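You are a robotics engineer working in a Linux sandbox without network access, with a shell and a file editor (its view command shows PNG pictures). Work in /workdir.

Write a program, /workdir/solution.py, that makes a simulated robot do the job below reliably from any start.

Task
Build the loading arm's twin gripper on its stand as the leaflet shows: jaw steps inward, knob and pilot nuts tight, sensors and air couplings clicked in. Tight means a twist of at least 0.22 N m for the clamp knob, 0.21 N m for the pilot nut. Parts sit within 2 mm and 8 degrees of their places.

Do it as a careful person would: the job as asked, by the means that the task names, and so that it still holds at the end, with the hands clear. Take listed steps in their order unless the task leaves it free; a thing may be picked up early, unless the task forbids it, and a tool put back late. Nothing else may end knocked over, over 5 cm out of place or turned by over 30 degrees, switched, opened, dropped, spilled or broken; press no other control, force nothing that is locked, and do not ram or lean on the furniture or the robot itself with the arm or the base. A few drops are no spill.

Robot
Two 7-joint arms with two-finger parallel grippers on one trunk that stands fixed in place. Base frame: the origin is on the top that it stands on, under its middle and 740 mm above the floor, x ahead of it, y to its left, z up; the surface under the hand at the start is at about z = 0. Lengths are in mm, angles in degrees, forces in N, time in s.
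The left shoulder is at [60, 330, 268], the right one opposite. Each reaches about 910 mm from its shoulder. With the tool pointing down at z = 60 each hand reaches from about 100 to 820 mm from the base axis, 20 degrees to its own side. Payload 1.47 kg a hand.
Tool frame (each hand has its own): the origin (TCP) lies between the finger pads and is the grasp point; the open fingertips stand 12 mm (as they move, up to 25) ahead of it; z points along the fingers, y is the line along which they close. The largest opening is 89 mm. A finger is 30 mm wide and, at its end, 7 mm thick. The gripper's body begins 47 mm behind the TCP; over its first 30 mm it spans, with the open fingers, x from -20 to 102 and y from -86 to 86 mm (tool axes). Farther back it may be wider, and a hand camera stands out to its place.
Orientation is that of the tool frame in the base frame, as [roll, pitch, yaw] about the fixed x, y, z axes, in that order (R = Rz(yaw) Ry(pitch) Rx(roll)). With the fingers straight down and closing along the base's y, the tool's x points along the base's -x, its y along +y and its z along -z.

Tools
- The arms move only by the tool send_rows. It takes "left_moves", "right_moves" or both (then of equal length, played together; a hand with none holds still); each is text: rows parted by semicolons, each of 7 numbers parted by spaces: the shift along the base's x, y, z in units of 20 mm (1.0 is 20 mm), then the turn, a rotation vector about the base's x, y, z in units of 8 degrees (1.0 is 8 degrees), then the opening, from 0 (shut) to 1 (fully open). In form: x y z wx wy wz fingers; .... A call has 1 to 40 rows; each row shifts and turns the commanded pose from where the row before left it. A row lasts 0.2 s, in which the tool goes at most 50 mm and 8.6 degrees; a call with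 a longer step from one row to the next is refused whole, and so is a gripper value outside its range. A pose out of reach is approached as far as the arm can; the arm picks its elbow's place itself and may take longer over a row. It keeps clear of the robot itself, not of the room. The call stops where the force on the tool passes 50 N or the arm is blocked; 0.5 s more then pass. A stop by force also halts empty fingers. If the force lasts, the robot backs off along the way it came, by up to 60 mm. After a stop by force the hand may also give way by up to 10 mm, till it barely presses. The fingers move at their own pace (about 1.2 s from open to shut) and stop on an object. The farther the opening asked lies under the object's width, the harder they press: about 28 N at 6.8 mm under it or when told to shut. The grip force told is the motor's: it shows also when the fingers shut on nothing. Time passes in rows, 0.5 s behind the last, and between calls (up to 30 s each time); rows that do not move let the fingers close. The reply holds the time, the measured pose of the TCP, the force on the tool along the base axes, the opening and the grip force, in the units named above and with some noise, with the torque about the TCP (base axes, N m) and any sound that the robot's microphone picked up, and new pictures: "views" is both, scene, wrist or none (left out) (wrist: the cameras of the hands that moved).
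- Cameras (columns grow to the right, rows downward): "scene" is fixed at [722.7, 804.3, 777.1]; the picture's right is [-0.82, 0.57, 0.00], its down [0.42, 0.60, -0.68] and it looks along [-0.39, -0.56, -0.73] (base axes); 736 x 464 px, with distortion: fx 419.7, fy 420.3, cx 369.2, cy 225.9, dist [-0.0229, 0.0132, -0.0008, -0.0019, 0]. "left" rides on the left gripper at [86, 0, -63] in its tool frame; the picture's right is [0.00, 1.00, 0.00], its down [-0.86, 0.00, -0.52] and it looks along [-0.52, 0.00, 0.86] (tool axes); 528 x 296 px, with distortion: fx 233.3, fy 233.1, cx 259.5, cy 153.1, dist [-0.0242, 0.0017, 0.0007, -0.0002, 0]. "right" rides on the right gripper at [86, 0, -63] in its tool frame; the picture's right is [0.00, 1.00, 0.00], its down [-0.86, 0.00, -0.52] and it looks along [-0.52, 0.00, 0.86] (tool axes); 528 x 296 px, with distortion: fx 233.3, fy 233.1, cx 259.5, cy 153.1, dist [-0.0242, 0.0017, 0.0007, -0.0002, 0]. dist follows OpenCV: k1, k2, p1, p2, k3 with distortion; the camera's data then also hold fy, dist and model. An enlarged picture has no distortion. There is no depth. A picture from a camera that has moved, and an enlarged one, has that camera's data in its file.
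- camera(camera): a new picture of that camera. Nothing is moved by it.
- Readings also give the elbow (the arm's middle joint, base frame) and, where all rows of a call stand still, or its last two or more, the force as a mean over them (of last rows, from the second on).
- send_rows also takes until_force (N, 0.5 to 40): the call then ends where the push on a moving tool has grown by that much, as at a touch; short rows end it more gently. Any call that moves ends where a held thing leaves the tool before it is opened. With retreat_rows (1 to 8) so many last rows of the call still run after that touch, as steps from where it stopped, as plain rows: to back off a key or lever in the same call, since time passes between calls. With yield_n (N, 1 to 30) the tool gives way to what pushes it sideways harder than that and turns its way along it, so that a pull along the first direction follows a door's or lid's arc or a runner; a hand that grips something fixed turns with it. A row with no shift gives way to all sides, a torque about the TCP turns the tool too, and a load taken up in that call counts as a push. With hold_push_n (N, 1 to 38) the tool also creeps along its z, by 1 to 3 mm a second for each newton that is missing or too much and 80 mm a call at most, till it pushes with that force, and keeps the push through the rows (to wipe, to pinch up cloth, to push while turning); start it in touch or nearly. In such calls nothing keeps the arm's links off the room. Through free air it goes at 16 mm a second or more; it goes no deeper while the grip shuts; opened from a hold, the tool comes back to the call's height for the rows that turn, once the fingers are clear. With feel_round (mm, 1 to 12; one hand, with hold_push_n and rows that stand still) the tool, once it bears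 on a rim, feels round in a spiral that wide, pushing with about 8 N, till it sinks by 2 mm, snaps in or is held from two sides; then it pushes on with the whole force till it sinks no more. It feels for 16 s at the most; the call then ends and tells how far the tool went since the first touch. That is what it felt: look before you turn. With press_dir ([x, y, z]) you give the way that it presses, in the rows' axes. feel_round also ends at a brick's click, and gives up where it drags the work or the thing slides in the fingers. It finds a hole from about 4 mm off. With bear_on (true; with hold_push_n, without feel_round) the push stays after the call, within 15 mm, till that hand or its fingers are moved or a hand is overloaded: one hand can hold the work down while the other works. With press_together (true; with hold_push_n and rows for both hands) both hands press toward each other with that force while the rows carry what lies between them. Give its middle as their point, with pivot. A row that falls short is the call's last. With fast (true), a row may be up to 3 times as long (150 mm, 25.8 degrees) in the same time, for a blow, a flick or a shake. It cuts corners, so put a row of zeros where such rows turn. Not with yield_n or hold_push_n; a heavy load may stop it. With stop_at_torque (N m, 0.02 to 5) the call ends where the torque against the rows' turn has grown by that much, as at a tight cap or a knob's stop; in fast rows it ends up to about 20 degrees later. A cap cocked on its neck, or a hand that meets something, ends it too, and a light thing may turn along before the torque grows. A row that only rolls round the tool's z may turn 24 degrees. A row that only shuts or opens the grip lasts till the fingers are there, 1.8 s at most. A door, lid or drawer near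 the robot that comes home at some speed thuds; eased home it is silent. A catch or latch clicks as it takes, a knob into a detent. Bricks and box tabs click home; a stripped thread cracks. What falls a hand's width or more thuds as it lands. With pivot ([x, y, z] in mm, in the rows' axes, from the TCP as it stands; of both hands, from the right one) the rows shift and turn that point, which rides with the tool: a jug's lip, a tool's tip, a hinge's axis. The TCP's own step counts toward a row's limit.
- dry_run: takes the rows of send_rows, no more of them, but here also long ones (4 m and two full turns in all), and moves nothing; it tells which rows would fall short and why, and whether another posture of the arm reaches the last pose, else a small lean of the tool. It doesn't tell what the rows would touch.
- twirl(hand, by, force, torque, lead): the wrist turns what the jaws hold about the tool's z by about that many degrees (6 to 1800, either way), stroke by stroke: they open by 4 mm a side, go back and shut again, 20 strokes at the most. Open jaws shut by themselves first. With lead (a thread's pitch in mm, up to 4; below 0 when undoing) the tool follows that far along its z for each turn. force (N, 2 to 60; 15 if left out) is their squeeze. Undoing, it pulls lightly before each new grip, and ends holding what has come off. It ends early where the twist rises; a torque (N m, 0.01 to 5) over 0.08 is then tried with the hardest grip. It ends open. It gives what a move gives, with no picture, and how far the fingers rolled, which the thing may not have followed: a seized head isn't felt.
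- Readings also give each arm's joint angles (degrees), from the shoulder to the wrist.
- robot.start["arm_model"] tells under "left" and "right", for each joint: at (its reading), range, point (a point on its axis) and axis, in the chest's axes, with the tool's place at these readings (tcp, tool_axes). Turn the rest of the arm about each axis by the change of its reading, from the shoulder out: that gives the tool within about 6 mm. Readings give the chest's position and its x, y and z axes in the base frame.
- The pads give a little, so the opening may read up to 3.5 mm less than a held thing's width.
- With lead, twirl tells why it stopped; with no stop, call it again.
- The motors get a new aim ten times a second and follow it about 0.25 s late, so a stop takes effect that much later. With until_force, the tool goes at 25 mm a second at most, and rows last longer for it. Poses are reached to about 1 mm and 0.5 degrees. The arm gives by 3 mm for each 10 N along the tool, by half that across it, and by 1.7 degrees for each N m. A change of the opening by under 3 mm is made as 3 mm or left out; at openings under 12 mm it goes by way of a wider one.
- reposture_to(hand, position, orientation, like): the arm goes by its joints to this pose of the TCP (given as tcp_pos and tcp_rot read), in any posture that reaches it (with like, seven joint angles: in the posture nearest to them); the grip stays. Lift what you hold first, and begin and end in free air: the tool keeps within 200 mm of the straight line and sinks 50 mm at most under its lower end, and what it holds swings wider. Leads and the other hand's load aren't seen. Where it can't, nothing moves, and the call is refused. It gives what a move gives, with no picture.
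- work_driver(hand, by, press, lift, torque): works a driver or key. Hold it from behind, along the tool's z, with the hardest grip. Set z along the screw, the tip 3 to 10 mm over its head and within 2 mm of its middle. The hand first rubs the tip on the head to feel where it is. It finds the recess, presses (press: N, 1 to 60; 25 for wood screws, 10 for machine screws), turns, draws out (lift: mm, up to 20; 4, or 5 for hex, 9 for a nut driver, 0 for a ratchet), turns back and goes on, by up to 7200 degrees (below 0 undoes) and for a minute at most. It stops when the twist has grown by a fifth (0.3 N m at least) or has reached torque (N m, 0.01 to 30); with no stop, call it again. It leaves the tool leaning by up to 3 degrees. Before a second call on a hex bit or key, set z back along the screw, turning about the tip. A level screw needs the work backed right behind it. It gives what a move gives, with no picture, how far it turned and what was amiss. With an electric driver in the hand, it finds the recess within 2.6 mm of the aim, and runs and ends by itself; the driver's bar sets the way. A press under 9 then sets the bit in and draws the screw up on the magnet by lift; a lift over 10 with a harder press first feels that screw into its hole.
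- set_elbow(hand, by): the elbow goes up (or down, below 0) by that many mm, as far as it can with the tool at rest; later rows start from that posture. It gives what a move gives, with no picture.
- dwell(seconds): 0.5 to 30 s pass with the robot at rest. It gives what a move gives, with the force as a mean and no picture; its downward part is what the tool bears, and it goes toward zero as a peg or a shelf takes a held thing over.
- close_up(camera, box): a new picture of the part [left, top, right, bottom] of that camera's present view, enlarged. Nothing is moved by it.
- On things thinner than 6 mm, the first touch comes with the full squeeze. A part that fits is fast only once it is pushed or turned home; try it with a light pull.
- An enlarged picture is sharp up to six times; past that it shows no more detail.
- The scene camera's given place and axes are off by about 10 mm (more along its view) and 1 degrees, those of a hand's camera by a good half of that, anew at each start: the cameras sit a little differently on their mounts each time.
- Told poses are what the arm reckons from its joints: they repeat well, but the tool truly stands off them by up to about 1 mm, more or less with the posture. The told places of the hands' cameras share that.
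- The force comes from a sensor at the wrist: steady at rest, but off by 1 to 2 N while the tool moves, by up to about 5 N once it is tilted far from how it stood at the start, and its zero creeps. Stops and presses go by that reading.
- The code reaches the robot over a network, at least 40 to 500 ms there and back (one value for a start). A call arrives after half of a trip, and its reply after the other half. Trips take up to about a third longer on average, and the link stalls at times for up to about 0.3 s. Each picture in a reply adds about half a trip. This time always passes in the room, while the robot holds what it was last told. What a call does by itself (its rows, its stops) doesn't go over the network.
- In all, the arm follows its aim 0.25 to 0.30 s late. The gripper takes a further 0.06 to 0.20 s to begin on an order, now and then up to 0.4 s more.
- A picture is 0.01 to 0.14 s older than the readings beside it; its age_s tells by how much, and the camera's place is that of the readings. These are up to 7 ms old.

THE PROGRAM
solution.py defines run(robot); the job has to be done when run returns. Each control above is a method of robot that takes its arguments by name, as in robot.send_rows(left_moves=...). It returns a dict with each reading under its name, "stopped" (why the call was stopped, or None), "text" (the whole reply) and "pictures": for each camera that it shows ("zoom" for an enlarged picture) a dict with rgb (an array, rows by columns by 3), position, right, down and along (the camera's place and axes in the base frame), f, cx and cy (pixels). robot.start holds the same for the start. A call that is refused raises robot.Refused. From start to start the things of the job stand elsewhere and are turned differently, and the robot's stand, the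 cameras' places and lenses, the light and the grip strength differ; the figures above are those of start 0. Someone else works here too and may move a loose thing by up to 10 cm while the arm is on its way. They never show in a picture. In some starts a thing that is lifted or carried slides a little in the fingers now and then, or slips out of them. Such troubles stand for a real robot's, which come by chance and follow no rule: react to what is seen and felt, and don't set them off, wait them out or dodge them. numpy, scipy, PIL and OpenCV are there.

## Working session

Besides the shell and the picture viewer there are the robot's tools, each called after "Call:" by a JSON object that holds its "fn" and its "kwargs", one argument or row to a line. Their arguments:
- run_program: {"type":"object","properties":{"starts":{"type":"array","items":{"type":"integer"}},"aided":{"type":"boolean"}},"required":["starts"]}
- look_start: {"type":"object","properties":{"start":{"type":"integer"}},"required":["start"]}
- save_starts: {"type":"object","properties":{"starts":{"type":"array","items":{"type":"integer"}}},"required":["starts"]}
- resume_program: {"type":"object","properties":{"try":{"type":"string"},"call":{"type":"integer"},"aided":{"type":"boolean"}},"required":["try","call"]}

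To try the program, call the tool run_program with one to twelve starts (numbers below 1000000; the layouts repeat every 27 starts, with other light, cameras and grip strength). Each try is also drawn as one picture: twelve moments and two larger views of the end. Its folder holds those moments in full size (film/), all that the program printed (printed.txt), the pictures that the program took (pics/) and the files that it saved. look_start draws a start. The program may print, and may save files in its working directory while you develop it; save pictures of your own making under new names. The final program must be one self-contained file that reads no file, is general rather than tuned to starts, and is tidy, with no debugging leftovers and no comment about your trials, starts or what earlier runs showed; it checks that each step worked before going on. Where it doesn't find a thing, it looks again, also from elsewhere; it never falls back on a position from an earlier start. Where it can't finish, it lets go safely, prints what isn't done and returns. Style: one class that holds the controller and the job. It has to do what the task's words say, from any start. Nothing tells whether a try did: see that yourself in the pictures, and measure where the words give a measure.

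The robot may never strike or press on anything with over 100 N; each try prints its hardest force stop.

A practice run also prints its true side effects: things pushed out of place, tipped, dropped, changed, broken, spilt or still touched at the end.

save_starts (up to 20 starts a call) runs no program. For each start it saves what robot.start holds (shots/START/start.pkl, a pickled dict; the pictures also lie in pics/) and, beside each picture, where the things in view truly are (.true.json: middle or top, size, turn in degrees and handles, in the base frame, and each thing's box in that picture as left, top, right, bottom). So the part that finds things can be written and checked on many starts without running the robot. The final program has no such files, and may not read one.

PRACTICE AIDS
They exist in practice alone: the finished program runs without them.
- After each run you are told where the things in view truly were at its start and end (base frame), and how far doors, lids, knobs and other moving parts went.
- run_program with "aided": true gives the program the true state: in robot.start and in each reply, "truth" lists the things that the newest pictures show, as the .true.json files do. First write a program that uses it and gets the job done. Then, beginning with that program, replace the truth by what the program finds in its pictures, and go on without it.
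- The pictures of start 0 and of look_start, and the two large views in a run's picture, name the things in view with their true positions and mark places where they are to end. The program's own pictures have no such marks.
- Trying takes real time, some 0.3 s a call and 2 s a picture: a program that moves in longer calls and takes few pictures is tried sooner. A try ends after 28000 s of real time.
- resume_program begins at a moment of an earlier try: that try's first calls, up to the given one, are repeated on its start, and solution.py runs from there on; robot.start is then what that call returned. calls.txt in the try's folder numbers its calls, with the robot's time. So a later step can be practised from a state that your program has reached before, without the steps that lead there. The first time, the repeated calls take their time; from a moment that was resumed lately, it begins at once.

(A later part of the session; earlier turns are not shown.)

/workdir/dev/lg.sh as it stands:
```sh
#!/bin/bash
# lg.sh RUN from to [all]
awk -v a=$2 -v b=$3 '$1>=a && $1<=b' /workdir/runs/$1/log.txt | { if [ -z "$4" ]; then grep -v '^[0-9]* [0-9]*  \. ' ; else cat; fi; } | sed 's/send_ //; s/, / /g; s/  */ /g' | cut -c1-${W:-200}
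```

```bash
cd /workdir && for r in runs/016* runs/017*; do echo == $r; cut -c1-230 $r/printed.txt | tail -30; done; grep -n "twirl" runs/015_start27/log.txt | cut -c1-330 | tail -12;  grep -n "PRINT" runs/015_*/log.txt | cut -c1-150
```

```text
== runs/016_start31
[367.  197.8  98.2] [[368.0, 198.0, 78.0]]
(0, 0, 0) [-0.3 -0.3  7.8] [ 0.1 -0.4  0.5] 36.0 [[368.0, 198.0, 64.0]]
   up False [-0.3 -0.3  7.8] [ 0.2 -0.3  0.2]
== runs/017_start31
down 15 True [ 0.3  0.2 14.5] [ 0.2 -0.2 -0.1] 36.0
   up True [ 0.1  0.3 20.3] [ 0.  -0.4 -0.4] 36.0
down 13.5 False [ 0.5 -0.1 14.6] [ 0.1 -0.3  0.6] 36.0
   up True [ 0.1  0.  20.8] [ 0.2 -0.2 -0.3] 36.0
down 12 True [ 0.1  0.1 12.1] [ 0.3 -0.4 -0.4] 36.0
   up True [-0.1  0.2 20.5] [ 0.1 -0.4 -0.3] 36.0
down 10.5 True [ 0.4  0.2 10.6] [ 0.2 -0.3 -0.2] 36.0
   up True [ 0.1  0.1 20.4] [ 0.2 -0.3 -0.4] 36.0
down 9 True [ 0.2 -0.2  8.4] [-0.2 -0.7 -0.3] 36.0
   up True [ 0.2  0.1 20.3] [ 0.4 -0.3 -0.4] 36.0
[[368.0, 198.0, 76.0]]
down True [-0.5 -0.5  8. ] [-1.1 -3.  -1. ] 36.0 [[368.0, 198.0, 64.0]]
open [0.1 0.5 7.8] [-0.1 -0.4  0.6] 48.0 [[368.0, 198.0, 64.0]]
360.0 None [ 0.6 -0.4  6.8] [ 0.1 -0.2  0. ] 54.0 [[368.0, 198.0, 62.0]]
720.0 None [ 0.3 -0.6  3.9] [ 0.4 -0.4  0.2] 54.0 [[368.0, 198.0, 60.0]]
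75:112 366  . twirl 1 {'by': 1800, 'force': 20, 'torque': 0.3, 'lead': 2.6} [367.5 197.7  79.5] F [-0.5, 0.1, 0.1] w 52.0 J3 -7 J7 -155 ['fingers rolled: 890.0', 'strokes: 6']
77:114 415  . twirl 1 {'by': 1800, 'force': 20, 'torque': 0.3, 'lead': 2.6} [367.2 197.8  74.8] F [-0.1, 0.5, 0.4] w 52.0 J3 15 J7 47 ['fingers rolled: 386.0', 'strokes: 5', 'stopped: the twist at the wrist rose to the torque asked for']
392:396 1125  . twirl 1 {'by': 1800, 'force': 20, 'torque': 0.3, 'lead': 2.6} [427.4 257.7 135.7] F [0.3, 0.1, 0.3] w 42.1 J3 -11 J7 -153 ['fingers rolled: 1130.0', 'strokes: 7']
394:398 1189  . twirl 1 {'by': 1800, 'force': 20, 'torque': 0.3, 'lead': 2.6} [427.  257.5 132.5] F [0.2, 0.0, 0.2] w 41.6 J3 -10 J7 -154 ['fingers rolled: 900.0', 'strokes: 6']
396:400 1246  . twirl 1 {'by': 1800, 'force': 20, 'torque': 0.3, 'lead': 2.6} [427.2 258.1 129.2] F [0.2, 0.1, 0.1] w 41.1 J3 0 J7 -55 ['fingers rolled: 421.0', 'strokes: 7', 'stopped: the twist at the wrist rose to the torque asked for']
429:432 1343  . twirl 1 {'by': 1800, 'force': 20, 'torque': 0.3, 'lead': 2.6} [311.6 140.9 143.5] F [0.2, 0.3, 0.1] w 0.0 J3 0 J7 4 ['fingers rolled: 250.0', 'strokes: 2', 'stopped: the grip shut on nothing']
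431:434 1346  . twirl 1 {'by': 1800, 'force': 20, 'torque': 0.3, 'lead': 2.6} [307.3 137.5 142. ] F [0.1, 0.5, 0.4] w 0.0 J3 0 J7 4 ['fingers rolled: 0.0', 'strokes: 0', 'stopped: the jaws are shut, and hold nothing']
433:436 1349  . twirl 1 {'by': 1800, 'force': 20, 'torque': 0.3, 'lead': 2.6} [306.3 137.8 141.2] F [0.2, 0.3, 0.1] w 0.0 J3 1 J7 4 ['fingers rolled: 0.0', 'strokes: 0', 'stopped: the jaws are shut, and hold nothing']
435:438 1352  . twirl 1 {'by': 1800, 'force': 20, 'torque': 0.3, 'lead': 2.6} [306.3 137.6 142.2] F [-0.3, 0.2, 0.5] w 0.0 J3 1 J7 4 ['fingers rolled: 0.0', 'strokes: 0', 'stopped: the jaws are shut, and hold nothing']
437:440 1356  . twirl 1 {'by': 1800, 'force': 20, 'torque': 0.3, 'lead': 2.6} [307.3 137.5 142.2] F [0.2, 0.3, 0.0] w 0.0 J3 0 J7 4 ['fingers rolled: 0.0', 'strokes: 0', 'stopped: the jaws are shut, and hold nothing']
439:442 1359  . twirl 1 {'by': 1800, 'force': 20, 'torque': 0.3, 'lead': 2.6} [306.5 137.8 141.1] F [0.7, -0.3, 0.0] w 0.0 J3 1 J7 4 ['fingers rolled: 0.0', 'strokes: 0', 'stopped: the jaws are shut, and hold nothing']
441:444 1362  . twirl 1 {'by': -1800, 'force': 20, 'lead': -2.6} [307.2 137.5 142.2] F [0.0, 0.1, 0.3] w 0.0 J3 0 J7 4 ['fingers rolled: 0.0', 'strokes: 0', 'stopped: the jaws are shut, and hold nothing']
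runs/015_start1/log.txt:487:492 1648 PRINT Setback: the coupling slipped out of the fingers.
runs/015_start1/log.txt:564:572 1853 PRINT The twin gripper is built.
runs/015_start2/log.txt:184:206 574 PRINT Setback: the jaw slipped out of the fingers.
runs/015_start2/log.txt:252:279 729 PRINT Setback: the jaw has slid in the fingers.
runs/015_start2/log.txt:337:360 878 PRINT Setback: the jaw slipped out of the fingers.
runs/015_start2/log.txt:357:384 917 PRINT Setback: the jaw has slid in the fingers.
runs/015_start2/log.txt:466:502 1147 PRINT Setback: no jaw can be got.
runs/015_start2/log.txt:590:634 1384 PRINT Setback: no jaw can be got.
runs/015_start2/log.txt:714:766 1623 PRINT Setback: no jaw can be got.
runs/015_start2/log.txt:821:879 1824 PRINT Setback: the jaw slipped out of the fingers.
runs/015_start2/log.txt:825:883 1832 PRINT Not fitted: jaw, jaw, cover, cover, nut, nut, coupling, coupling, sensor, sensor.
runs/015_start27/log.txt:258:271 791 PRINT Setback: the jaw slipped out of the fingers.
runs/015_start27/log.txt:350:358 976 PRINT Setback: the cover has slid in the fingers.
runs/015_start27/log.txt:442:444 1362 PRINT Setback: the nut does not run down its thread and get tight.
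runs/015_start27/log.txt:444:445 1364 PRINT Setback: the nut slipped out of the fingers.
runs/015_start27/log.txt:458:465 1416 PRINT Setback: the nut is not between the pads as planned.
runs/015_start27/log.txt:619:762 2077 PRINT Setback: no nut can be got.
runs/015_start27/log.txt:645:803 2164 PRINT Setback: the nut is not between the pads as planned.
runs/015_start27/log.txt:724:913 2422 PRINT Setback: no nut can be got.
runs/015_start27/log.txt:728:917 2429 PRINT Not fitted: nut, coupling, coupling, sensor, sensor.
runs/015_start30/log.txt:281:299 740 PRINT Setback: the jaw has slid in the fingers.
runs/015_start30/log.txt:575:571 1683 PRINT The twin gripper is built.
runs/015_start31/log.txt:74:108 368 PRINT Setback: the body is not between the pads as planned.
runs/015_start31/log.txt:126:153 477 PRINT Setback: the piston slipped out of the fingers.
runs/015_start31/log.txt:272:285 754 PRINT Setback: the jaw slipped out of the fingers.
runs/015_start31/log.txt:286:305 803 PRINT Setback: the fingers do not get round the jaw.
runs/015_start31/log.txt:305:323 848 PRINT Setback: the jaw has slid in the fingers.
runs/015_start31/log.txt:319:335 887 PRINT Setback: the fingers do not get round the jaw.
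runs/015_start31/log.txt:344:359 944 PRINT Setback: the jaw slipped out of the fingers.
runs/015_start31/log.txt:397:443 1107 PRINT Setback: the jaw slipped out of the fingers.
runs/015_start31/log.txt:465:512 1240 PRINT Setback: the cover slipped out of the fingers.
runs/015_start31/log.txt:660:720 2010 PRINT Setback: the sensor slipped out of the fingers.
runs/015_start31/log.txt:695:764 2111 PRINT Setback: the sensor slipped out of the fingers.
runs/015_start31/log.txt:814:1025 2583 PRINT Setback: no sensor is found that can be taken.
runs/015_start31/log.txt:818:1027 2612 PRINT Setback: no sensor is found that can be taken.
runs/015_start31/log.txt:822:1029 2614 PRINT Setback: no sensor is found that can be taken.
runs/015_start31/log.txt:826:1031 2616 PRINT Setback: no sensor is found that can be taken.
runs/015_start31/log.txt:830:1035 2623 PRINT Not fitted: sensor.
runs/015_start32/log.txt:497:656 1686 PRINT Setback: no nut is found that can be taken.
runs/015_start32/log.txt:501:658 1718 PRINT Setback: no nut is found that can be taken.
runs/015_start32/log.txt:505:660 1728 PRINT Setback: no nut is found that can be taken.
runs/015_start32/log.txt:509:662 1739 PRINT Setback: no nut is found that can be taken.
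runs/015_start32/log.txt:513:664 1749 PRINT Setback: no nut is found that can be taken.
runs/015_start32/log.txt:517:666 1760 PRINT Setback: no nut is found that can be taken.
runs/015_start32/log.txt:521:670 1774 PRINT Not fitted: nut, coupling, coupling, sensor, sensor.
runs/015_start34/log.txt:113:144 450 PRINT Setback: the fingers do not get round the body.
runs/015_start34/log.txt:515:511 1522 PRINT The twin gripper is built.
runs/015_start36/log.txt:192:217 603 PRINT Setback: the jaw slipped out of the fingers.
runs/015_start36/log.txt:371:388 960 PRINT Setback: the cover slipped out of the fingers.
runs/015_start36/log.txt:454:471 1465 PRINT Setback: the coupling slipped out of the fingers.
runs/015_start36/log.txt:599:617 1821 PRINT The twin gripper is built.
runs/015_start37/log.txt:153:187 537 PRINT Setback: the piston slipped out of the fingers.
runs/015_start37/log.txt:243:273 719 PRINT Setback: the jaw slipped out of the fingers.
runs/015_start37/log.txt:298:328 833 PRINT Setback: the jaw slipped out of the fingers.
runs/015_start37/log.txt:459:500 1162 PRINT Setback: no jaw can be got.
runs/015_start37/log.txt:509:552 1255 PRINT Setback: the jaw slipped out of the fingers.
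runs/015_start37/log.txt:637:696 1512 PRINT Setback: no jaw can be got.
runs/015_start37/log.txt:648:705 1528 PRINT Setback: the jaw slipped out of the fingers.
runs/015_start37/log.txt:691:754 1626 PRINT Setback: the jaw has slid in the fingers.
runs/015_start37/log.txt:719:791 1701 PRINT Setback: no jaw can be got.
runs/015_start37/log.txt:723:795 1710 PRINT Not fitted: jaw, cover, cover, nut, nut, coupling, coupling, sensor, sensor.
runs/015_start38/log.txt:13:31 40 PRINT Setback: the stand does not look as expected.
runs/015_start38/log.txt:23:44 59 PRINT Not fitted: bar, knob, body, body, piston, piston, jaw, jaw, jaw, jaw, jaw, jaw, cover, cover, nut, nut, coupl
runs/015_start46/log.txt:49:68 112 PRINT Setback: no bar can be got.
runs/015_start46/log.txt:73:70 146 PRINT Setback: no bar can be got.
runs/015_start46/log.txt:97:72 178 PRINT Setback: no bar can be got.
runs/015_start46/log.txt:121:74 210 PRINT Setback: no bar can be got.
runs/015_start46/log.txt:177:126 379 PRINT Setback: the knob has slid in the fingers.
runs/015_start46/log.txt:352:295 930 PRINT Setback: the jaw slipped out of the fingers.
runs/015_start46/log.txt:385:328 997 PRINT Setback: the jaw slipped out of the fingers.
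runs/015_start46/log.txt:439:378 1106 PRINT Setback: the fingers do not get round the jaw.
runs/015_start46/log.txt:486:446 1360 PRINT Setback: no jaw can be got.
runs/015_start46/log.txt:520:468 1539 PRINT Setback: no jaw can be got.
runs/015_start46/log.txt:554:490 1713 PRINT Setback: no jaw can be got.
runs/015_start46/log.txt:578:509 1821 PRINT Setback: the fingers do not get round the jaw.
runs/015_start46/log.txt:593:521 1887 PRINT Setback: the fingers do not get round the jaw.
runs/015_start46/log.txt:597:525 1898 PRINT Not fitted: jaw, jaw, cover, cover, nut, nut, coupling, coupling, sensor, sensor.
runs/015_start8/log.txt:39:78 146 PRINT Setback: the bar has slid in the fingers.
runs/015_start8/log.txt:42:79 151 PRINT Setback: the bar cannot be set down.
runs/015_start8/log.txt:45:80 152 PRINT Setback: the bar cannot be set down.
runs/015_start8/log.txt:48:81 153 PRINT Setback: the bar cannot be set down.
runs/015_start8/log.txt:51:82 154 PRINT Setback: the bar cannot be set down.
runs/015_start8/log.txt:54:83 156 PRINT Setback: the bar cannot be set down.
runs/015_start8/log.txt:57:84 157 PRINT Setback: the bar cannot be set down.
runs/015_start8/log.txt:60:85 158 PRINT Setback: the bar cannot be set down.
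runs/015_start8/log.txt:63:86 159 PRINT Setback: the bar cannot be set down.
runs/015_start8/log.txt:66:87 160 PRINT Setback: the bar cannot be set down.
runs/015_start8/log.txt:69:88 161 PRINT Setback: the bar cannot be set down.
runs/015_start8/log.txt:72:89 163 PRINT Setback: the bar cannot be set down.
runs/015_start8/log.txt:73:89 163 PRINT Not fitted: bar, knob, body, body, piston, piston, jaw, jaw, jaw, jaw, jaw, jaw, cover, cover, nut, nut, coupl
```

```bash
cd /workdir && W=170 dev/lg.sh 015_start46 55 72 all | head -40; grep -n "J3 -1[0-9][0-9]\|J3 -[5-9][0-9]\|J3 [5-9][0-9]" runs/015_*/log.txt | cut -c1-200 | head -30
```

```text
57 89 . 17 [ 259.7 -215.3 280.6] F [0.0 -0.2 0.5] w 88.8 J3 11 J7 39 
61 96 . 20 [ 96.8 -144.2 316. ] F [0.1 -0.1 0.3] w 88.8 J3 24 J7 139 
65 108 . 40 [-77.7 121. 515. ] F [-0.2 -0.1 0.5] w 88.8 J3 -3 J7 -30 
66 112 . 20 [-156.4 122.5 260.2] F [0.1 0.0 0.3] w 88.8 J3 -10 J7 -82 
68 112 SEARCH left 387 {'rack': 1 'bar': 1 'knob': 1 'body': 2 'piston': 2 'jaw': 6 'cover': 2 'nut': 2 'coupling': 2 'sensor': 2}
68 112 bar[ 1 139 12] y0 t0 e0.79 c0.00; rack[301 94 0] y0 t0 e0.86 c0.00; jaw[82 76 0] y-145 t0 e0.90 c0.65; knob[ 252 -179 0] y134 t0 e0.62 c0.67; sensor[370 28 9] y-78
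68 112 STEP 0 bar real 414 cpu 61
68 112 NOWAY [389. 93. 102.]
68 112 NOWAY [389. 93. 102.]
68 112 NOWAY [393. 97. 102.]
68 112 NOWAY [393. 97. 102.]
68 112 NOWAY [389. 93. 102.]
68 112 NOWAY [389. 93. 102.]
68 112 NOWAY [393. 97. 102.]
68 112 NOWAY [393. 97. 102.]
68 112 NOWAY [389. 93. 102.]
68 112 NOWAY [389. 93. 102.]
68 112 NOWAY [393. 97. 102.]
68 112 NOWAY [393. 97. 102.]
68 112 NOWAY [389. 93. 102.]
68 112 NOWAY [389. 93. 102.]
68 112 NOWAY [393. 97. 102.]
68 112 NOWAY [393. 97. 102.]
68 112 NOWAY [397. 101. 102.]
68 112 NOWAY [397. 101. 102.]
68 112 NOWAY [393. 97. 102.]
68 112 NOWAY [393. 97. 102.]
68 112 PRINT Setback: no bar can be got.
69 144 . 1 [-156.5 122.6 260.4] F [0.1 -0.1 0.3] w 88.8 J3 -10 J7 -82 
70 146 . 2 [-156.4 122.8 270.5] F [-0.1 0.1 0.3] w 88.8 J3 -9 J7 -82 
70 146 STEP 0 bar real 590 cpu 130
70 146 NOWAY [389. 93. 102.]
70 146 NOWAY [389. 93. 102.]
70 146 NOWAY [393. 97. 102.]
70 146 NOWAY [393. 97. 102.]
70 146 NOWAY [397. 101. 102.]
70 146 NOWAY [397. 101. 102.]
70 146 NOWAY [393. 97. 102.]
70 146 NOWAY [393. 97. 102.]
70 146 NOWAY [389. 93. 102.]
runs/015_start1/log.txt:416:426 1223  . twirl 1 {'by': 1800, 'force': 20, 'torque': 0.3, 'lead': 2.6} [ 308.5 -137.8  139.7] F [0.2, -0.1, -0.1] w 41.6 J3 53 J7 175 ['fingers rolled: 1180.0', 'strokes
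runs/015_start1/log.txt:417:427 1224  . send_ 1 {'until_force': 6} [ 308.5 -138.   136.7] F [0.1, -0.2, 0.1] w 41.6 J3 55 J7 174 
runs/015_start1/log.txt:418:428 1287  . twirl 1 {'by': 1800, 'force': 20, 'torque': 0.3, 'lead': 2.6} [ 307.6 -137.9  133.1] F [0.0, -0.4, -0.1] w 41.6 J3 55 J7 175 ['fingers rolled: 900.0', 'strokes:
runs/015_start1/log.txt:419:429 1288  . send_ 1 {'until_force': 6} [ 308.7 -136.7  133.3] F [0.2, -0.4, -0.1] w 41.6 J3 56 J7 174 
runs/015_start1/log.txt:440:448 1494  . twirl 1 {'by': 1800, 'force': 20, 'torque': 0.3, 'lead': 2.6} [ 427.5 -258.   132.5] F [0.3, -0.3, 0.3] w 41.6 J3 64 J7 175 ['fingers rolled: 930.0', 'strokes: 
runs/015_start1/log.txt:441:449 1495  . send_ 1 {'until_force': 6} [ 428.5 -258.   132.4] F [0.2, -0.7, 0.1] w 41.6 J3 65 J7 174 
runs/015_start1/log.txt:446:454 1548  . send_ 38  [ 524.1 -347.7   88.5] F [0.1, -0.4, 0.3] w 88.9 J3 -51 J7 -152 
runs/015_start1/log.txt:454:462 1571  . send_ 31  [240.5 -90.8 103.3] F [0.0, -0.7, -0.1] w 13.5 J3 59 J7 -58 
runs/015_start2/log.txt:7:18 26  . send_ 29  [278.7 147.5 155.5] F [0.2, -0.6, -0.1] w 88.8 J3 64 J7 80 
runs/015_start2/log.txt:30:69 128  . send_ 15  [461.5 163.8 100.3] F [0.0, 0.3, -0.2] w 88.8 J3 -54 J7 -119 
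runs/015_start2/log.txt:31:70 128  . set_e 1 {'by': 250} [461.1 163.5 100.3] F [0.2, 0.1, -0.1] w 88.8 J3 -54 J7 -119 ['left OOR: row 1']
runs/015_start2/log.txt:34:72 130  . send_ 5  [460.5 164.7  93.2] F [0.8, 0.1, 0.3] w 68.0 J3 -53 J7 -121 
runs/015_start2/log.txt:37:75 139  . send_ 9  [460.2 163.3 107.4] F [0.1, 0.1, -6.4] w 57.9 J3 -59 J7 -119 
runs/015_start2/log.txt:38:77 141  . send_ 5  [361.8 262.  105.6] F [0.1, -0.2, -6.2] w 57.9 J3 -51 J7 -98 
runs/015_start2/log.txt:69:108 266  . twirl 1 {'by': 1800, 'force': 20, 'torque': 0.3, 'lead': 2.6} [367.7 269.1  86. ] F [0.1, -0.2, -0.1] w 53.1 J3 -53 J7 -175 ['fingers rolled: 1170.0', 'strokes: 7
runs/015_start2/log.txt:70:109 266  . send_ 1 {'until_force': 6} [368.3 267.8  83.3] F [0.0, 0.0, 0.2] w 53.1 J3 -53 J7 -175 
runs/015_start2/log.txt:71:110 333  . twirl 1 {'by': 1800, 'force': 20, 'torque': 0.3, 'lead': 2.6} [367.5 268.9  80.8] F [0.5, 0.6, -0.5] w 53.1 J3 -54 J7 -175 ['fingers rolled: 900.0', 'strokes: 6']
runs/015_start2/log.txt:72:111 334  . send_ 1 {'until_force': 6} [368.5 268.   77.5] F [0.4, 0.6, -0.2] w 53.1 J3 -55 J7 -175 
runs/015_start2/log.txt:77:116 388  . send_ 14  [424.3 533.5 100.9] F [0.9, 0.1, 0.0] w 88.8 J3 -50 J7 -59 
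runs/015_start2/log.txt:78:117 389  . set_e 1 {'by': 250} [424.1 533.5 100.8] F [1.0, 0.4, -0.3] w 88.8 J3 -50 J7 -59 ['left OOR: row 1']
runs/015_start2/log.txt:81:119 392  . send_ 5  [422.3 533.   93.4] F [0.3, -0.4, -0.2] w 68.0 J3 -50 J7 -60 
runs/015_start2/log.txt:192:219 606  . send_ 37  [283.7 303.9 103.5] F [0.5, 0.1, -0.2] w 88.8 J3 52 J7 93 
runs/015_start27/log.txt:7:18 30  . send_ 29  [266.8 112.8 156.2] F [0.2, 0.2, -0.1] w 88.9 J3 68 J7 75 
runs/015_start27/log.txt:20:55 81  . send_ 23  [ 68.9 -95.6 361.3] F [-0.2, -0.2, 0.0] w 88.9 J3 63 J7 64 
runs/015_start27/log.txt:183:205 636  . send_ 36  [436.3 288.6 138.7] F [-0.1, 0.7, 0.0] w 11.7 J3 -59 J7 -81 
runs/015_start27/log.txt:184:206 637  . set_e 1 {'by': 250} [436.2 288.7 138.3] F [-0.2, -0.1, 0.2] w 11.7 J3 -52 J7 -85 ['left OOR: row 1']
runs/015_start27/log.txt:188:208 640  . send_ 2  [436.  291.  123.2] F [0.1, 0.2, -0.2] w 11.7 J3 -53 J7 -87 
runs/015_start27/log.txt:189:209 641  . send_ 3  [435.8 290.  121.9] F [-0.2, 0.1, 0.2] w 11.7 J3 -53 J7 -87 
runs/015_start27/log.txt:190:210 644  . send_ 10 {'until_force': 10} [436.3 290.1 108.1] F [-0.3, 0.1, 0.9] w 11.7 J3 -55 J7 -89 ['stopped in row 10 (left hand): force']
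runs/015_start27/log.txt:191:211 645  . send_ 1  [436.3 290.1 108. ] F [0.0, 0.1, 0.2] w 21.6 J3 -55 J7 -89 
```

```bash
cd /workdir && grep -n "J3 -1[0-9][0-9]\|J3 -[6-9][0-9]\|J3 [6-9][0-9]\|set_e" runs/015_start46/log.txt | cut -c1-200 | head -40; echo; grep -h -B1 "set_e" runs/015_*/log.txt | grep -v "^--" | sed 's/.*\(send_\|set_e\|twirl\).*\[\([-0-9. ]*\)\] F.*\(J3.*\)/\1 \2 \3/' | cut -c1-90 | paste - - | head -70
```

```text
7:18 32  . send_ 29  [206.2 109.  157.2] F [0.1, -0.1, 0.3] w 88.8 J3 63 J7 81 
8:19 34  . set_e 1 {'by': 250} [206.5 108.9 156.7] F [-0.1, -0.1, 0.1] w 88.8 J3 22 J7 118 ['left OOR: row 1']
14:31 52  . set_e 1 {'by': 250} [514.  449.7 335.7] F [0.1, 0.0, 0.4] w 88.8 J3 -34 J7 38 ['left OOR: row 1']
18:44 74  . set_e 1 {'by': 250} [522.8 566.9 259. ] F [0.3, -0.3, 0.6] w 88.8 J3 -52 J7 4 ['left OOR: row 1']
20:49 79  . set_e 1 {'by': 250} [680.2 313.3 260.3] F [0.1, -0.4, 0.1] w 88.8 J3 -39 J7 -9 ['left OOR: row 1']
150:98 304  . set_e 1 {'by': 250} [481.6 135.7 219.6] F [-0.3, -0.1, 0.4] w 88.8 J3 -46 J7 -17 ['left OOR: row 1']
159:109 345  . send_ 40  [337.4 551.9 175.1] F [0.1, 0.2, 0.0] w 35.3 J3 -61 J7 16 
160:110 347  . send_ 4  [355.7 510.7 104.2] F [0.1, 0.1, 0.0] w 35.3 J3 -68 J7 10 
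161:111 348  . set_e 1 {'by': 250} [355.8 510.8 104.1] F [0.0, 0.0, 0.0] w 35.3 J3 -53 J7 5 ['left OOR: row 1']
167:118 362  . set_e 1 {'by': 250} [353.7 509.5  98.4] F [-0.2, 0.0, 0.4] w 88.8 J3 -32 J7 6 ['left OOR: row 1']
180:130 390  . set_e 1 {'by': 250} [353.9 509.  104.2] F [-0.2, 0.0, 0.1] w 34.8 J3 -32 J7 7 ['left OOR: row 1']
187:137 402  . set_e 1 {'by': 250} [353.8 509.4  97.8] F [-0.3, 0.0, 0.5] w 88.8 J3 -32 J7 5 ['left OOR: row 1']
248:194 706  . set_e 1 {'by': 250} [435.3 503.4 112.4] F [-0.2, 0.2, -1.3] w 57.6 J3 -25 J7 15 ['left OOR: row 1']
254:201 719  . set_e 1 {'by': 250} [435.2 502.6 100.7] F [-0.1, 0.2, 0.7] w 88.8 J3 -25 J7 34 ['left OOR: row 1']
257:208 729  . send_ 17  [428.5 493.8 230.7] F [0.3, 0.2, 0.8] w 88.8 J3 -64 J7 -106 
258:209 731  . set_e 1 {'by': 250} [428.3 494.1 230.5] F [-0.2, 0.3, 0.4] w 88.8 J3 -35 J7 -119 ['left OOR: row 1']
260:214 735  . set_e 1 {'by': 250} [480.9 487.8 247.2] F [-0.1, 0.0, 0.5] w 88.8 J3 -29 J7 -86 ['left OOR: row 1']
263:219 747  . set_e 1 {'by': 250} [435.5 516.8 101.6] F [-0.1, 0.2, 0.8] w 88.8 J3 -31 J7 -88 ['left OOR: row 1']
328:275 885  . set_e 1 {'by': 250} [380.8 234.6 139. ] F [0.1, 0.6, 0.2] w 11.5 J3 12 J7 146 ['left OOR: row 1']
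344:288 912  . set_e 1 {'by': 250} [ 180.5 -124.   103.2] F [-0.2, 0.6, 0.7] w 88.8 J3 35 J7 -66 ['left OOR: row 1']
415:359 1065  . set_e 1 {'by': 250} [ 347.  -217.7  104.7] F [-0.4, 0.2, 0.5] w 21.6 J3 10 J7 47 ['left OOR: row 1']
444:383 1120  . set_e 1 {'by': 250} [288.3  84.4 101.9] F [-0.1, 0.3, 0.4] w 88.8 J3 26 J7 126 ['left OOR: row 1']
455:410 1184  . set_e 1 {'by': 250} [233.   69.7 233.5] F [-0.2, 0.0, 0.6] w 88.8 J3 17 J7 49 ['left OOR: row 1']
571:504 1810  . send_ 40  [293.7  87.5  91.4] F [-0.1, 0.4, 2.4] w 88.8 J3 -93 J7 -89 
572:505 1811  . send_ 1  [293.   88.1  91.6] F [-0.3, 0.0, 1.1] w 88.8 J3 -93 J7 -89 
573:506 1813  . set_e 1 {'by': 250} [292.8  87.6  92.4] F [0.1, 0.0, 1.1] w 88.8 J3 -108 J7 -137 ['left OOR: row 1']
576:508 1818  . send_ 5  [298.8 100.   95.1] F [2.8, -0.8, 5.4] w 45.1 J3 -112 J7 -132 ['stopped in row 5 (left hand): the force on the tool passed its limit at 57 N (the readings are from after the s
577:509 1821  . send_ 14 {'until_force': 7} [291.4  88.2  40.4] F [-0.9, -0.6, 3.1] w 33.1 J3 -118 J7 -132 ['stopped in row 13 (left hand): force']
579:510 1822  . send_ 1  [291.4  88.4  40.4] F [-0.3, 0.0, 1.1] w 41.3 J3 -118 J7 -132 
580:511 1825  . send_ 10  [291.6  88.1 164.4] F [-0.2, -0.1, 0.8] w 41.3 J3 -68 J7 -130 

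send_  334.8 -138.8  172.2 J3 37 J7 64 	set_e  334.6 -139.1  171.9 J3 29 J7 68 ['right OOR: row 1']
send_ 366.4 -73.  279.5 J3 29 J7 -17 	set_e 366.5 -73.  279.3 J3 22 J7 -12 ['right OOR: row 1']
send_  342.6 -350.8  310.  J3 25 J7 94 	set_e  342.7 -350.7  309.7 J3 8 J7 108 ['right OOR: row 1']
send_ 176.9 -53.9 259.8 J3 26 J7 67 	set_e 177.8 -53.7 260.2 J3 14 J7 78 ['right OOR: row 1']
send_  697.5 -326.7   98.3 J3 -35 J7 -44 	set_e  697.4 -325.9   98.8 J3 -14 J7 -35 ['right OOR: row 1']
send_ 263.3  40.4 101.2 J3 32 J7 35 	set_e 263.6  40.1 101.3 J3 32 J7 35 ['right OOR: row 1']
send_ 160.4 -23.1 113.8 J3 36 J7 12 	set_e 160.4 -23.3 113.7 J3 20 J7 19 ['right OOR: row 1']
send_ 133.3 102.2 113.5 J3 27 J7 37 	set_e 133.8 101.8 113.5 J3 27 J7 36 ['right OOR: row 1']
send_  275.8 -129.   139.3 J3 29 J7 42 	set_e  275.8 -129.   139.1 J3 20 J7 47 ['right OOR: row 1']
send_  362.5 -331.4  102.6 J3 26 J7 119 	set_e  362.4 -331.4  102.6 J3 26 J7 119 ['right OOR: row 1']
send_  396.4 -249.3  138.9 J3 32 J7 17 	set_e  396.  -249.6  138.9 J3 4 J7 26 ['right OOR: row 1']
send_  872.1 -305.9   95.1 J3 -26 J7 -124 	set_e  872.4 -306.2   95.7 J3 -15 J7 -118 ['right OOR: row 1']
send_  478.4 -459.4  101.6 J3 -32 J7 -22 	set_e  478.6 -459.5  102.  J3 -28 J7 -20 ['right OOR: row 1']
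send_  469.3 -459.1  103.5 J3 -30 J7 -19 	set_e  469.4 -459.1  103.4 J3 -30 J7 -19 ['right OOR: row 1']
send_  422.2 -547.1  101.7 J3 -49 J7 -14 	set_e  422.6 -546.8  101.7 J3 -40 J7 -11 ['right OOR: row 1']
send_  418.  -543.8  100.4 J3 -42 J7 -2 	set_e  418.2 -544.   100.5 J3 -42 J7 -2 ['right OOR: row 1']
send_  419.8 -545.8  103.  J3 -37 J7 -6 	set_e  419.9 -545.6  103.1 J3 -37 J7 -6 ['right OOR: row 1']
send_  418.4 -544.2  100.7 J3 -41 J7 -3 	set_e  418.5 -544.3  100.7 J3 -41 J7 -3 ['right OOR: row 1']
send_  524.1 -347.7   88.5 J3 -51 J7 -152 	set_e  523.6 -347.9   88.6 J3 -21 J7 -150 ['right OOR: row 1']
send_ 240.5 -90.8 103.3 J3 59 J7 -58 	set_e 240.2 -91.4 103.4 J3 14 J7 -44 ['right OOR: row 1']
send_  468.7 -474.4   97.3 J3 -41 J7 45 	set_e  468.7 -474.3   97.1 J3 -41 J7 45 ['right OOR: row 1']
send_  669.9 -269.5   89.5 J3 26 J7 -120 	set_e  670.3 -269.5   89.5 J3 16 J7 -123 ['right OOR: row 1']
send_ 278.7 147.5 155.5 J3 64 J7 80 	set_e 278.6 147.3 156.2 J3 27 J7 114 ['left OOR: row 1']
send_ 650.4 519.  260.1 J3 -34 J7 -8 	set_e 650.4 519.1 260.1 J3 -34 J7 -8 ['left OOR: row 1']
send_ 442.8 477.3 354.8 J3 -28 J7 124 	set_e 443.  477.1 354.8 J3 -28 J7 124 ['left OOR: row 1']
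send_ 461.5 163.8 100.3 J3 -54 J7 -119 	set_e 461.1 163.5 100.3 J3 -54 J7 -119 ['left OOR: row 1']
send_ 361.8 262.  105.6 J3 -51 J7 -98 	set_e 361.5 262.  104.5 J3 -33 J7 -109 ['left OOR: row 1']
send_ 368.4 269.3 113.8 J3 -42 J7 14 	set_e 368.4 269.1 113.8 J3 -34 J7 10 ['left OOR: row 1']
send_ 424.3 533.5 100.9 J3 -50 J7 -59 	set_e 424.1 533.5 100.8 J3 -50 J7 -59 ['left OOR: row 1']
send_ 433.5 323.3 175.5 J3 -28 J7 -36 	set_e 433.1 323.4 175.5 J3 -28 J7 -36 ['left OOR: row 1']
send_ 748.1 412.4  99.5 J3 -26 J7 -33 	set_e 747.8 412.  100.8 J3 -16 J7 -29 ['left OOR: row 1']
send_ 376.6 462.1 114.3 J3 -37 J7 -11 	set_e 377.4 461.7 114.5 J3 -4 J7 -21 ['left OOR: row 1']
send_ 326.  364.8 103.6 J3 26 J7 136 	set_e 326.5 365.1 103.1 J3 14 J7 143 ['left OOR: row 1']
send_ 277.2 444.8 216.8 J3 -44 J7 -47 	set_e 276.8 444.6 217.1 J3 -12 J7 -81 ['left OOR: row 1']
send_ 283.7 303.9 103.5 J3 52 J7 93 	set_e 283.5 303.8 103.3 J3 12 J7 122 ['left OOR: row 1']
send_ 283.8 301.  105.7 J3 -27 J7 -31 	set_e 283.9 301.3 105.7 J3 -22 J7 -34 ['left OOR: row 1']
send_  24.  223.1  92.4 J3 31 J7 -18 	set_e  23.8 223.   92.5 J3 25 J7 -14 ['left OOR: row 1']
send_ 426.1 537.6  98.4 J3 -46 J7 24 	set_e 425.9 537.8  98.3 J3 -37 J7 27 ['left OOR: row 1']
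send_ 432.5 536.7 102.5 J3 -29 J7 -30 	set_e 432.6 536.9 102.5 J3 -29 J7 -30 ['left OOR: row 1']
send_ 320.5 396.4  89.  J3 -30 J7 -7 	set_e 320.3 396.5  88.9 J3 -21 J7 -12 ['left OOR: row 1']
send_ 316.2 241.  136.8 J3 -26 J7 -70 	set_e 316.2 241.  136.5 J3 -18 J7 -74 ['left OOR: row 1']
send_ 281.3 400.9 103.5 J3 -30 J7 -6 	set_e 281.2 400.9 103.2 J3 -6 J7 -21 ['left OOR: row 1']
send_ 266.8 112.8 156.2 J3 68 J7 75 	set_e 266.6 112.7 156.6 J3 29 J7 113 ['left OOR: row 1']
send_ 292.2 519.7 259.8 J3 -26 J7 -67 	set_e 292.7 519.7 259.8 J3 -15 J7 -77 ['left OOR: row 1']
send_  68.9 -95.6 361.3 J3 63 J7 64 	set_e  69.7 -95.1 361.4 J3 4 J7 97 ['left OOR: row 1']
send_ 679.4 364.8 279.5 J3 -35 J7 42 	set_e 679.3 364.4 280.1 J3 -19 J7 47 ['left OOR: row 1']
send_ 436.3 288.6 138.7 J3 -59 J7 -81 	set_e 436.2 288.7 138.3 J3 -52 J7 -85 ['left OOR: row 1']
send_  364.2 -134.3  102.2 J3 -38 J7 -175 	set_e  363.9 -134.5  102.3 J3 -29 J7 -171 ['left OOR: row 1']
send_ 451.6 490.5 104.1 J3 -33 J7 -2 	set_e 451.9 490.4 104.4 J3 -33 J7 -2 ['left OOR: row 1']
send_ 425.8 492.1 279.8 J3 -25 J7 15 	set_e 425.7 492.1 279.5 J3 -18 J7 10 ['left OOR: row 1']
send_ 420.1 480.  220.9 J3 -55 J7 -131 	set_e 420.  480.  220.6 J3 -31 J7 -136 ['left OOR: row 1']
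send_ 457.2 494.4 103.8 J3 -32 J7 -3 	set_e 457.1 494.2 103.9 J3 -32 J7 -3 ['left OOR: row 1']
send_ 451.8 490.1 102.7 J3 -33 J7 6 	set_e 451.9 490.2 102.6 J3 -33 J7 6 ['left OOR: row 1']
send_ 275.1 129.7 137.8 J3 -37 J7 -102 	set_e 274.9 129.6 137.6 J3 -17 J7 -114 ['left OOR: row 1']
send_ 307.2 137.2 173.6 J3 26 J7 9 	set_e 307.  137.8 173.5 J3 18 J7 13 ['left OOR: row 1']
send_ 162.9  -4.2  93.3 J3 44 J7 47 	set_e 163.3  -4.   93.4 J3 44 J7 46 ['left OOR: row 1']
send_   23.5 -171.6   93.1 J3 34 J7 157 	set_e   24.  -171.5   93.2 J3 34 J7 157 ['left OOR: row 1']
send_ 148.1  18.7  99.3 J3 32 J7 -5 	set_e 148.   18.5  99.2 J3 32 J7 -5 ['left OOR: row 1']
send_ 147.2  21.3  93.5 J3 30 J7 -11 	set_e 147.2  21.2  93.5 J3 30 J7 -11 ['left OOR: row 1']
send_ 547.1 109.4 220.9 J3 45 J7 -47 	set_e 547.1 109.4 220.8 J3 45 J7 -47 ['left OOR: row 1']
send_ 535.2 112.8 232.2 J3 30 J7 91 	set_e 535.4 112.9 232.7 J3 30 J7 90 ['left OOR: row 1']
send_ 557.6  73.2  92.6 J3 50 J7 -32 	set_e 557.6  72.9  92.4 J3 9 J7 -54 ['left OOR: row 1']
send_ 376.5 203.8 259.4 J3 -105 J7 29 	set_e 376.8 203.4 260.  J3 -109 J7 26 ['right OOR: row 1']
send_  256.6 -149.5  358.5 J3 -30 J7 16 	set_e  256.8 -149.2  358.3 J3 -6 J7 -14 ['right OOR: row 1']
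send_ 553.9  66.   92.5 J3 -25 J7 -98 	set_e 553.2  66.3  92.5 J3 -16 J7 -93 ['right OOR: row 1']
send_ 509.4 140.3 205.3 J3 -46 J7 80 	set_e 508.7 139.5 205.3 J3 -30 J7 85 ['right OOR: row 1']
send_  386.2 -197.4  260.2 J3 33 J7 7 	set_e  386.5 -197.   260.2 J3 33 J7 7 ['left OOR: row 1']
send_  358.3 -299.6  260.3 J3 -32 J7 -62 	set_e  358.4 -299.3  260.1 J3 -9 J7 -83 ['right OOR: row 1']
send_  73.4  69.6 280.  J3 36 J7 -22 	set_e  74.1  69.2 279.2 J3 22 J7 -12 ['right OOR: row 1']
send_ 563.   77.7  94.4 J3 -32 J7 -60 	set_e 562.9  77.6  94.4 J3 -25 J7 -58 ['right OOR: row 1']
```

```bash
cd /workdir && W=150 dev/lg.sh 015_start46 485 506 all | grep -v NOWAY; grep -n "J3 -10[0-9]" runs/015_*/log.txt | cut -c1-100; W=150 dev/lg.sh 015_start31 880 935 all | grep -v NOWAY | head -40
```

```text
486 1678 . 2 [ 59.3 710.2 740.1] F [0.4 -0.1 0.5] w 88.8 J3 -19 J7 34 
488 1695 . 2 [328.4 -60.6 739.9] F [2.0 2.2 2.2] w 88.8 J3 6 J7 -10 
490 1713 . 2 [ 60.4 710.1 739.8] F [0.6 0.0 1.0] w 88.8 J3 -19 J7 35 
490 1713 PRINT Setback: no jaw can be got.
491 1714 . 1 [328.3 -60.6 739.9] F [2.1 2.1 2.1] w 88.8 J3 6 J7 -10 
492 1716 . 2 [328.5 -60.5 749.7] F [1.8 2.1 2.3] w 88.8 J3 6 J7 -9 
492 1716 STEP 10 jaw real 2985 cpu 937
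494 1732 . 2 [329.2 -62. 739.7] F [2.0 2.0 2.3] w 88.8 J3 6 J7 -10 
496 1749 . 2 [ 59.8 709.8 740.4] F [0.5 -0.2 1.0] w 88.8 J3 -19 J7 34 
498 1767 . 2 [328.2 -60.8 740.2] F [2.2 1.9 2.4] w 88.8 J3 6 J7 -9 
500 1783 . 2 [ 60.1 709.9 740.3] F [0.5 -0.2 1.2] w 88.8 J3 -19 J7 34 
502 1801 . 2 [329.1 -61.8 739.9] F [2.2 2.3 2.0] w 88.8 J3 6 J7 -10 
504 1810 . 40 [293.7 87.5 91.4] F [-0.1 0.4 2.4] w 88.8 J3 -93 J7 -89 
505 1811 . 1 [293. 88.1 91.6] F [-0.3 0.0 1.1] w 88.8 J3 -93 J7 -89 
506 1813 . set_e 1 {'by': 250} [292.8 87.6 92.4] F [0.1 0.0 1.1] w 88.8 J3 -108 J7 -137 ['left OOR: row 1']
runs/015_start27/log.txt:497:568 1627  . send_ 19  [376.5 203.8 259.4] F [0.3, 0.4, 0.6] w 88.9 J3 -
runs/015_start27/log.txt:498:569 1628  . set_e 1 {'by': 250} [376.8 203.4 260. ] F [0.2, 1.0, 0.5] w
runs/015_start32/log.txt:29:70 142  . set_e 1 {'by': 250} [459.6 163.5 101.5] F [-0.1, -0.1, 0.3] w 
runs/015_start32/log.txt:35:75 153  . send_ 9  [460.4 163.7 107.1] F [-0.1, -0.2, -5.7] w 58.0 J3 -1
runs/015_start46/log.txt:573:506 1813  . set_e 1 {'by': 250} [292.8  87.6  92.4] F [0.1, 0.0, 1.1] w
881 2318 . 12 [678.6 295.5 259.8] F [0.6 0.6 -1.4] w 88.4 J3 -26 J7 -6 
882 2319 . set_e 1 {'by': 250} [678.5 295.1 259.8] F [0.6 0.5 -1.5] w 88.4 J3 -26 J7 -6 ['left OOR: row 1']
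886 2325 . 20 [ 179.5 -176.2 259.4] F [0.1 -0.6 -0.3] w 88.4 J3 14 J7 0 
890 2328 . 6 [ 358. -213.6 259.9] F [-0.2 -0.3 -0.2] w 88.4 J3 7 J7 1 
894 2331 . 12 [ 80.8 30.8 259.7] F [0.0 -0.7 -0.7] w 88.4 J3 19 J7 74 
898 2336 . 16 [359.7 321.9 260. ] F [0.3 -0.2 -1.3] w 88.4 J3 -7 J7 94 
900 2336 SEARCH left 414 {'rack': 1 'rest': 1}
900 2336 rack[300 96 0] y0 t0 e0.86 c0.00; rest[ 0 140 0] y0 t0 e0.68 c0.00
902 2362 . 20 [ 60.3 709.7 741.1] F [2.1 -0.5 -3.3] w 88.4 J3 -19 J7 36 
904 2366 . 13 [ 272. -178.8 279.8] F [-0.6 -0.3 -0.2] w 88.8 J3 -12 J7 10 
908 2370 . 15 [355.8 327.8 267.2] F [-0.6 -0.6 -0.4] w 88.8 J3 -8 J7 -34 
912 2374 . 11 [542. 24.5 204.3] F [-0.7 -0.6 -0.3] w 88.8 J3 -8 J7 -111 
916 2378 . 13 [136.7 62.4 279.7] F [-0.4 -0.2 -0.4] w 88.8 J3 12 J7 -6 
920 2382 . 13 [108.6 -33.8 260.7] F [-0.4 0.3 -0.3] w 88.8 J3 24 J7 69 
924 2388 . 19 [ 359.4 -318.2 260.4] F [-0.3 -0.2 0.0] w 88.8 J3 -32 J7 -61 
925 2389 . set_e 1 {'by': 250} [ 359.4 -318. 260.8] F [-0.5 -0.2 0.0] w 88.8 J3 -9 J7 -82 ['right OOR: row 1']
929 2395 . 14 [339. 109.2 259.7] F [-0.7 -0.3 0.1] w 88.8 J3 29 J7 -1 
930 2396 . set_e 1 {'by': 250} [339.1 108.9 259.4] F [-0.7 -0.4 -0.1] w 88.8 J3 29 J7 -2 ['right OOR: row 1']
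934 2409 . 4 [395.7 191. 260.7] F [-0.6 0.1 -0.1] w 88.8 J3 28 J7 6 
935 2410 . set_e 1 {'by': 250} [395.6 191. 260.3] F [-0.7 0.2 -0.3] w 88.8 J3 28 J7 6 ['right OOR: row 1']
```

```bash
cd /workdir && W=150 dev/lg.sh 015_start32 0 80 all | grep -v NOWAY | head -40;  W=150 dev/lg.sh 015_start27 545 580 all | grep -v NOWAY; cat runs/015_start32/calls.txt | sed -n 66,72p | cut -c1-300
```

```text
1 4 . repos 1 [389. 477.6 350.1] F [-0.1 -0.1 0.1] w 88.7 J3 0 J7 0 
2 7 . repos 1 [390.2 37.2 340.3] F [0.3 -0.2 0.1] w 88.7 J3 5 J7 0 
4 10 . 11 [328.3 -62.1 739.9] F [-0.1 0.4 0.4] w 88.7 J3 0 J7 0 
6 13 . 9 [298.2 275.6 165.3] F [-0.3 -0.1 -0.1] w 88.7 J3 11 J7 -9 
10 17 . 12 [379.7 312.6 171.8] F [-0.6 0.0 0.1] w 88.7 J3 -8 J7 -76 
14 20 . 11 [280.8 208.7 169.8] F [0.0 -0.2 0.1] w 88.7 J3 0 J7 -106 
18 27 . 29 [262.2 163.9 155.6] F [0.3 -0.3 -0.4] w 88.7 J3 64 J7 78 
19 29 . set_e 1 {'by': 250} [262.5 163.4 155.8] F [-0.1 -0.4 -0.3] w 88.7 J3 15 J7 120 ['left OOR: row 1']
23 32 . 12 [389.3 295.8 171.3] F [-0.1 -0.2 -0.1] w 88.7 J3 -5 J7 135 
25 32 CAL left [ 3.5 3.1 -4.8] [367.4 268.3 -0.3] -135.12
27 38 . 7 [510.2 237.8 383.1] F [-0.4 0.1 0.5] w 88.7 J3 -17 J7 106 
28 38 LEAFLET [ -6. 243.] -0.6
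30 47 . 30 [660. 403.7 342.1] F [-0.2 0.0 0.3] w 88.7 J3 -13 J7 -114 
34 54 . 29 [380. 160.5 345.2] F [0.0 -0.5 -0.1] w 88.7 J3 0 J7 125 
38 61 . 27 [ 266.7 -136.2 274.7] F [-0.2 0.1 0.4] w 88.7 J3 7 J7 -22 
42 69 . 36 [263.6 550.6 260.1] F [0.1 -0.5 0.3] w 88.7 J3 -20 J7 106 
46 74 . 19 [650.9 519.5 260.5] F [0.1 -0.4 -0.2] w 88.7 J3 -34 J7 -7 
47 75 . set_e 1 {'by': 250} [650.5 519.6 260.5] F [0.3 -0.3 0.1] w 88.7 J3 -34 J7 -7 ['left OOR: row 1']
51 82 . 25 [ 368.2 -208. 260.5] F [-0.1 0.3 0.2] w 88.7 J3 0 J7 -1 
55 85 . 13 [127.7 38.6 260.5] F [-0.1 0.0 0.2] w 88.7 J3 13 J7 79 
59 92 . 28 [165.4 168.8 271.7] F [0.0 -0.2 0.1] w 88.7 J3 -30 J7 -86 
60 94 . set_e 1 {'by': 250} [164.6 169.2 271.3] F [-0.3 0.1 0.0] w 88.7 J3 -10 J7 -116 ['left OOR: row 1']
64 101 . 27 [-132.3 154.9 279.5] F [-0.4 -0.1 0.1] w 88.7 J3 40 J7 -45 
65 102 . set_e 1 {'by': 250} [-131.9 155.1 279.4] F [-0.3 -0.2 -0.1] w 88.7 J3 14 J7 -12 ['left OOR: row 1']
67 102 SEARCH left 410 {'rack': 1 'bar': 1 'knob': 1 'body': 2 'piston': 2 'jaw': 6 'cover': 2 'nut': 2 'coupling': 2 'sensor': 2}
67 102 bar[ -1 140 12] y0 t0 e0.71 c0.00; rack[299 95 0] y0 t0 e0.63 c0.00; cover[-260 183 0] y135 t0 e0.77 c0.86; body[-196 21 0] y163 t0 e0.52 c0.96
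67 102 STEP 0 bar real 446 cpu 74
69 140 . 34 [459.4 163.3 101.4] F [-0.1 -0.2 -0.1] w 88.7 J3 -86 J7 -65 
70 142 . set_e 1 {'by': 250} [459.6 163.5 101.5] F [-0.1 -0.1 0.3] w 88.7 J3 -106 J7 -98 ['left OOR: row 1']
71 142 INSPECT bar[ -1 140 12] y0 t0 e0.71 c0.00 -> bar[ -1 140 12] y0 t0 e0.73 c0.00
71 142 GRASP left bar direct cost 30 lean 0 open 68 [460.5 163.5 38.9]
72 144 . 5 [460.3 163.5 92.4] F [-0.2 0.0 0.0] w 67.9 J3 -110 J7 -95 
73 147 . 11 {'until_force': 7} [460. 164. 38.5] F [-0.2 0.1 0.1] w 67.9 J3 -123 J7 -86 
74 149 . 1 [460. 163.7 38.7] F [-0.5 -0.3 0.9] w 58.0 J3 -123 J7 -86 
75 153 . 9 [460.4 163.7 107.1] F [-0.1 -0.2 -5.7] w 58.0 J3 -106 J7 -98 
77 155 . 5 [361.3 262.3 104.8] F [0.0 -0.3 -5.9] w 58.0 J3 -56 J7 -94 
78 156 . set_e 1 {'by': 250} [360.5 261.7 105. ] F [-0.4 0.0 -5.8] w 58.0 J3 -37 J7 -106 ['left OOR: row 1']
79 156 HELD [-0.4 0. -0.1] [0. 0.3 0. ] 0.58
79 156 STAND [0. 0. 0.] 0.0
79 156 SEAT [360.6 261.5 54.7] lean 0
548 1596 . 11 [425.7 244.3 170.5] F [0.3 0.1 0.3] w 88.9 J3 7 J7 -136 
550 1596 CAL right [ 4.5 -0.4 -2. ] [367.1 197.6 -0.3] -135.19
552 1609 . 31 [190.6 56.3 326.4] F [0.5 0.5 0.1] w 88.9 J3 -3 J7 103 
556 1613 . 10 [494.8 13.2 341.2] F [0.4 0.8 0.1] w 88.9 J3 -21 J7 55 
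560 1617 . 12 [120.7 -36.8 259.7] F [0.4 0.4 0.2] w 88.9 J3 -3 J7 93 
564 1621 . 11 [ 249. -329.2 338.5] F [0.5 0.3 -0.1] w 88.9 J3 -23 J7 52 
568 1627 . 19 [376.5 203.8 259.4] F [0.3 0.4 0.6] w 88.9 J3 -105 J7 29 
569 1628 . set_e 1 {'by': 250} [376.8 203.4 260. ] F [0.2 1.0 0.5] w 88.9 J3 -109 J7 26 ['right OOR: row 1']
573 1632 . 11 [ 256.6 -149.5 358.5] F [0.4 0.9 -0.3] w 88.9 J3 -30 J7 16 
574 1634 . set_e 1 {'by': 250} [ 256.8 -149.2 358.3] F [0.1 0.8 0.1] w 88.9 J3 -6 J7 -14 ['right OOR: row 1']
578 1638 . 9 [101.5 67.2 279.7] F [0.4 0.8 0.5] w 88.9 J3 14 J7 -8 
66 102.4 s close_up
67 102.6 s close_up
68 132.8 s dry_run
69 140.3 s send_rows
70 142.1 s set_elbow
71 142.2 s close_up
72 144.3 s send_rows
```

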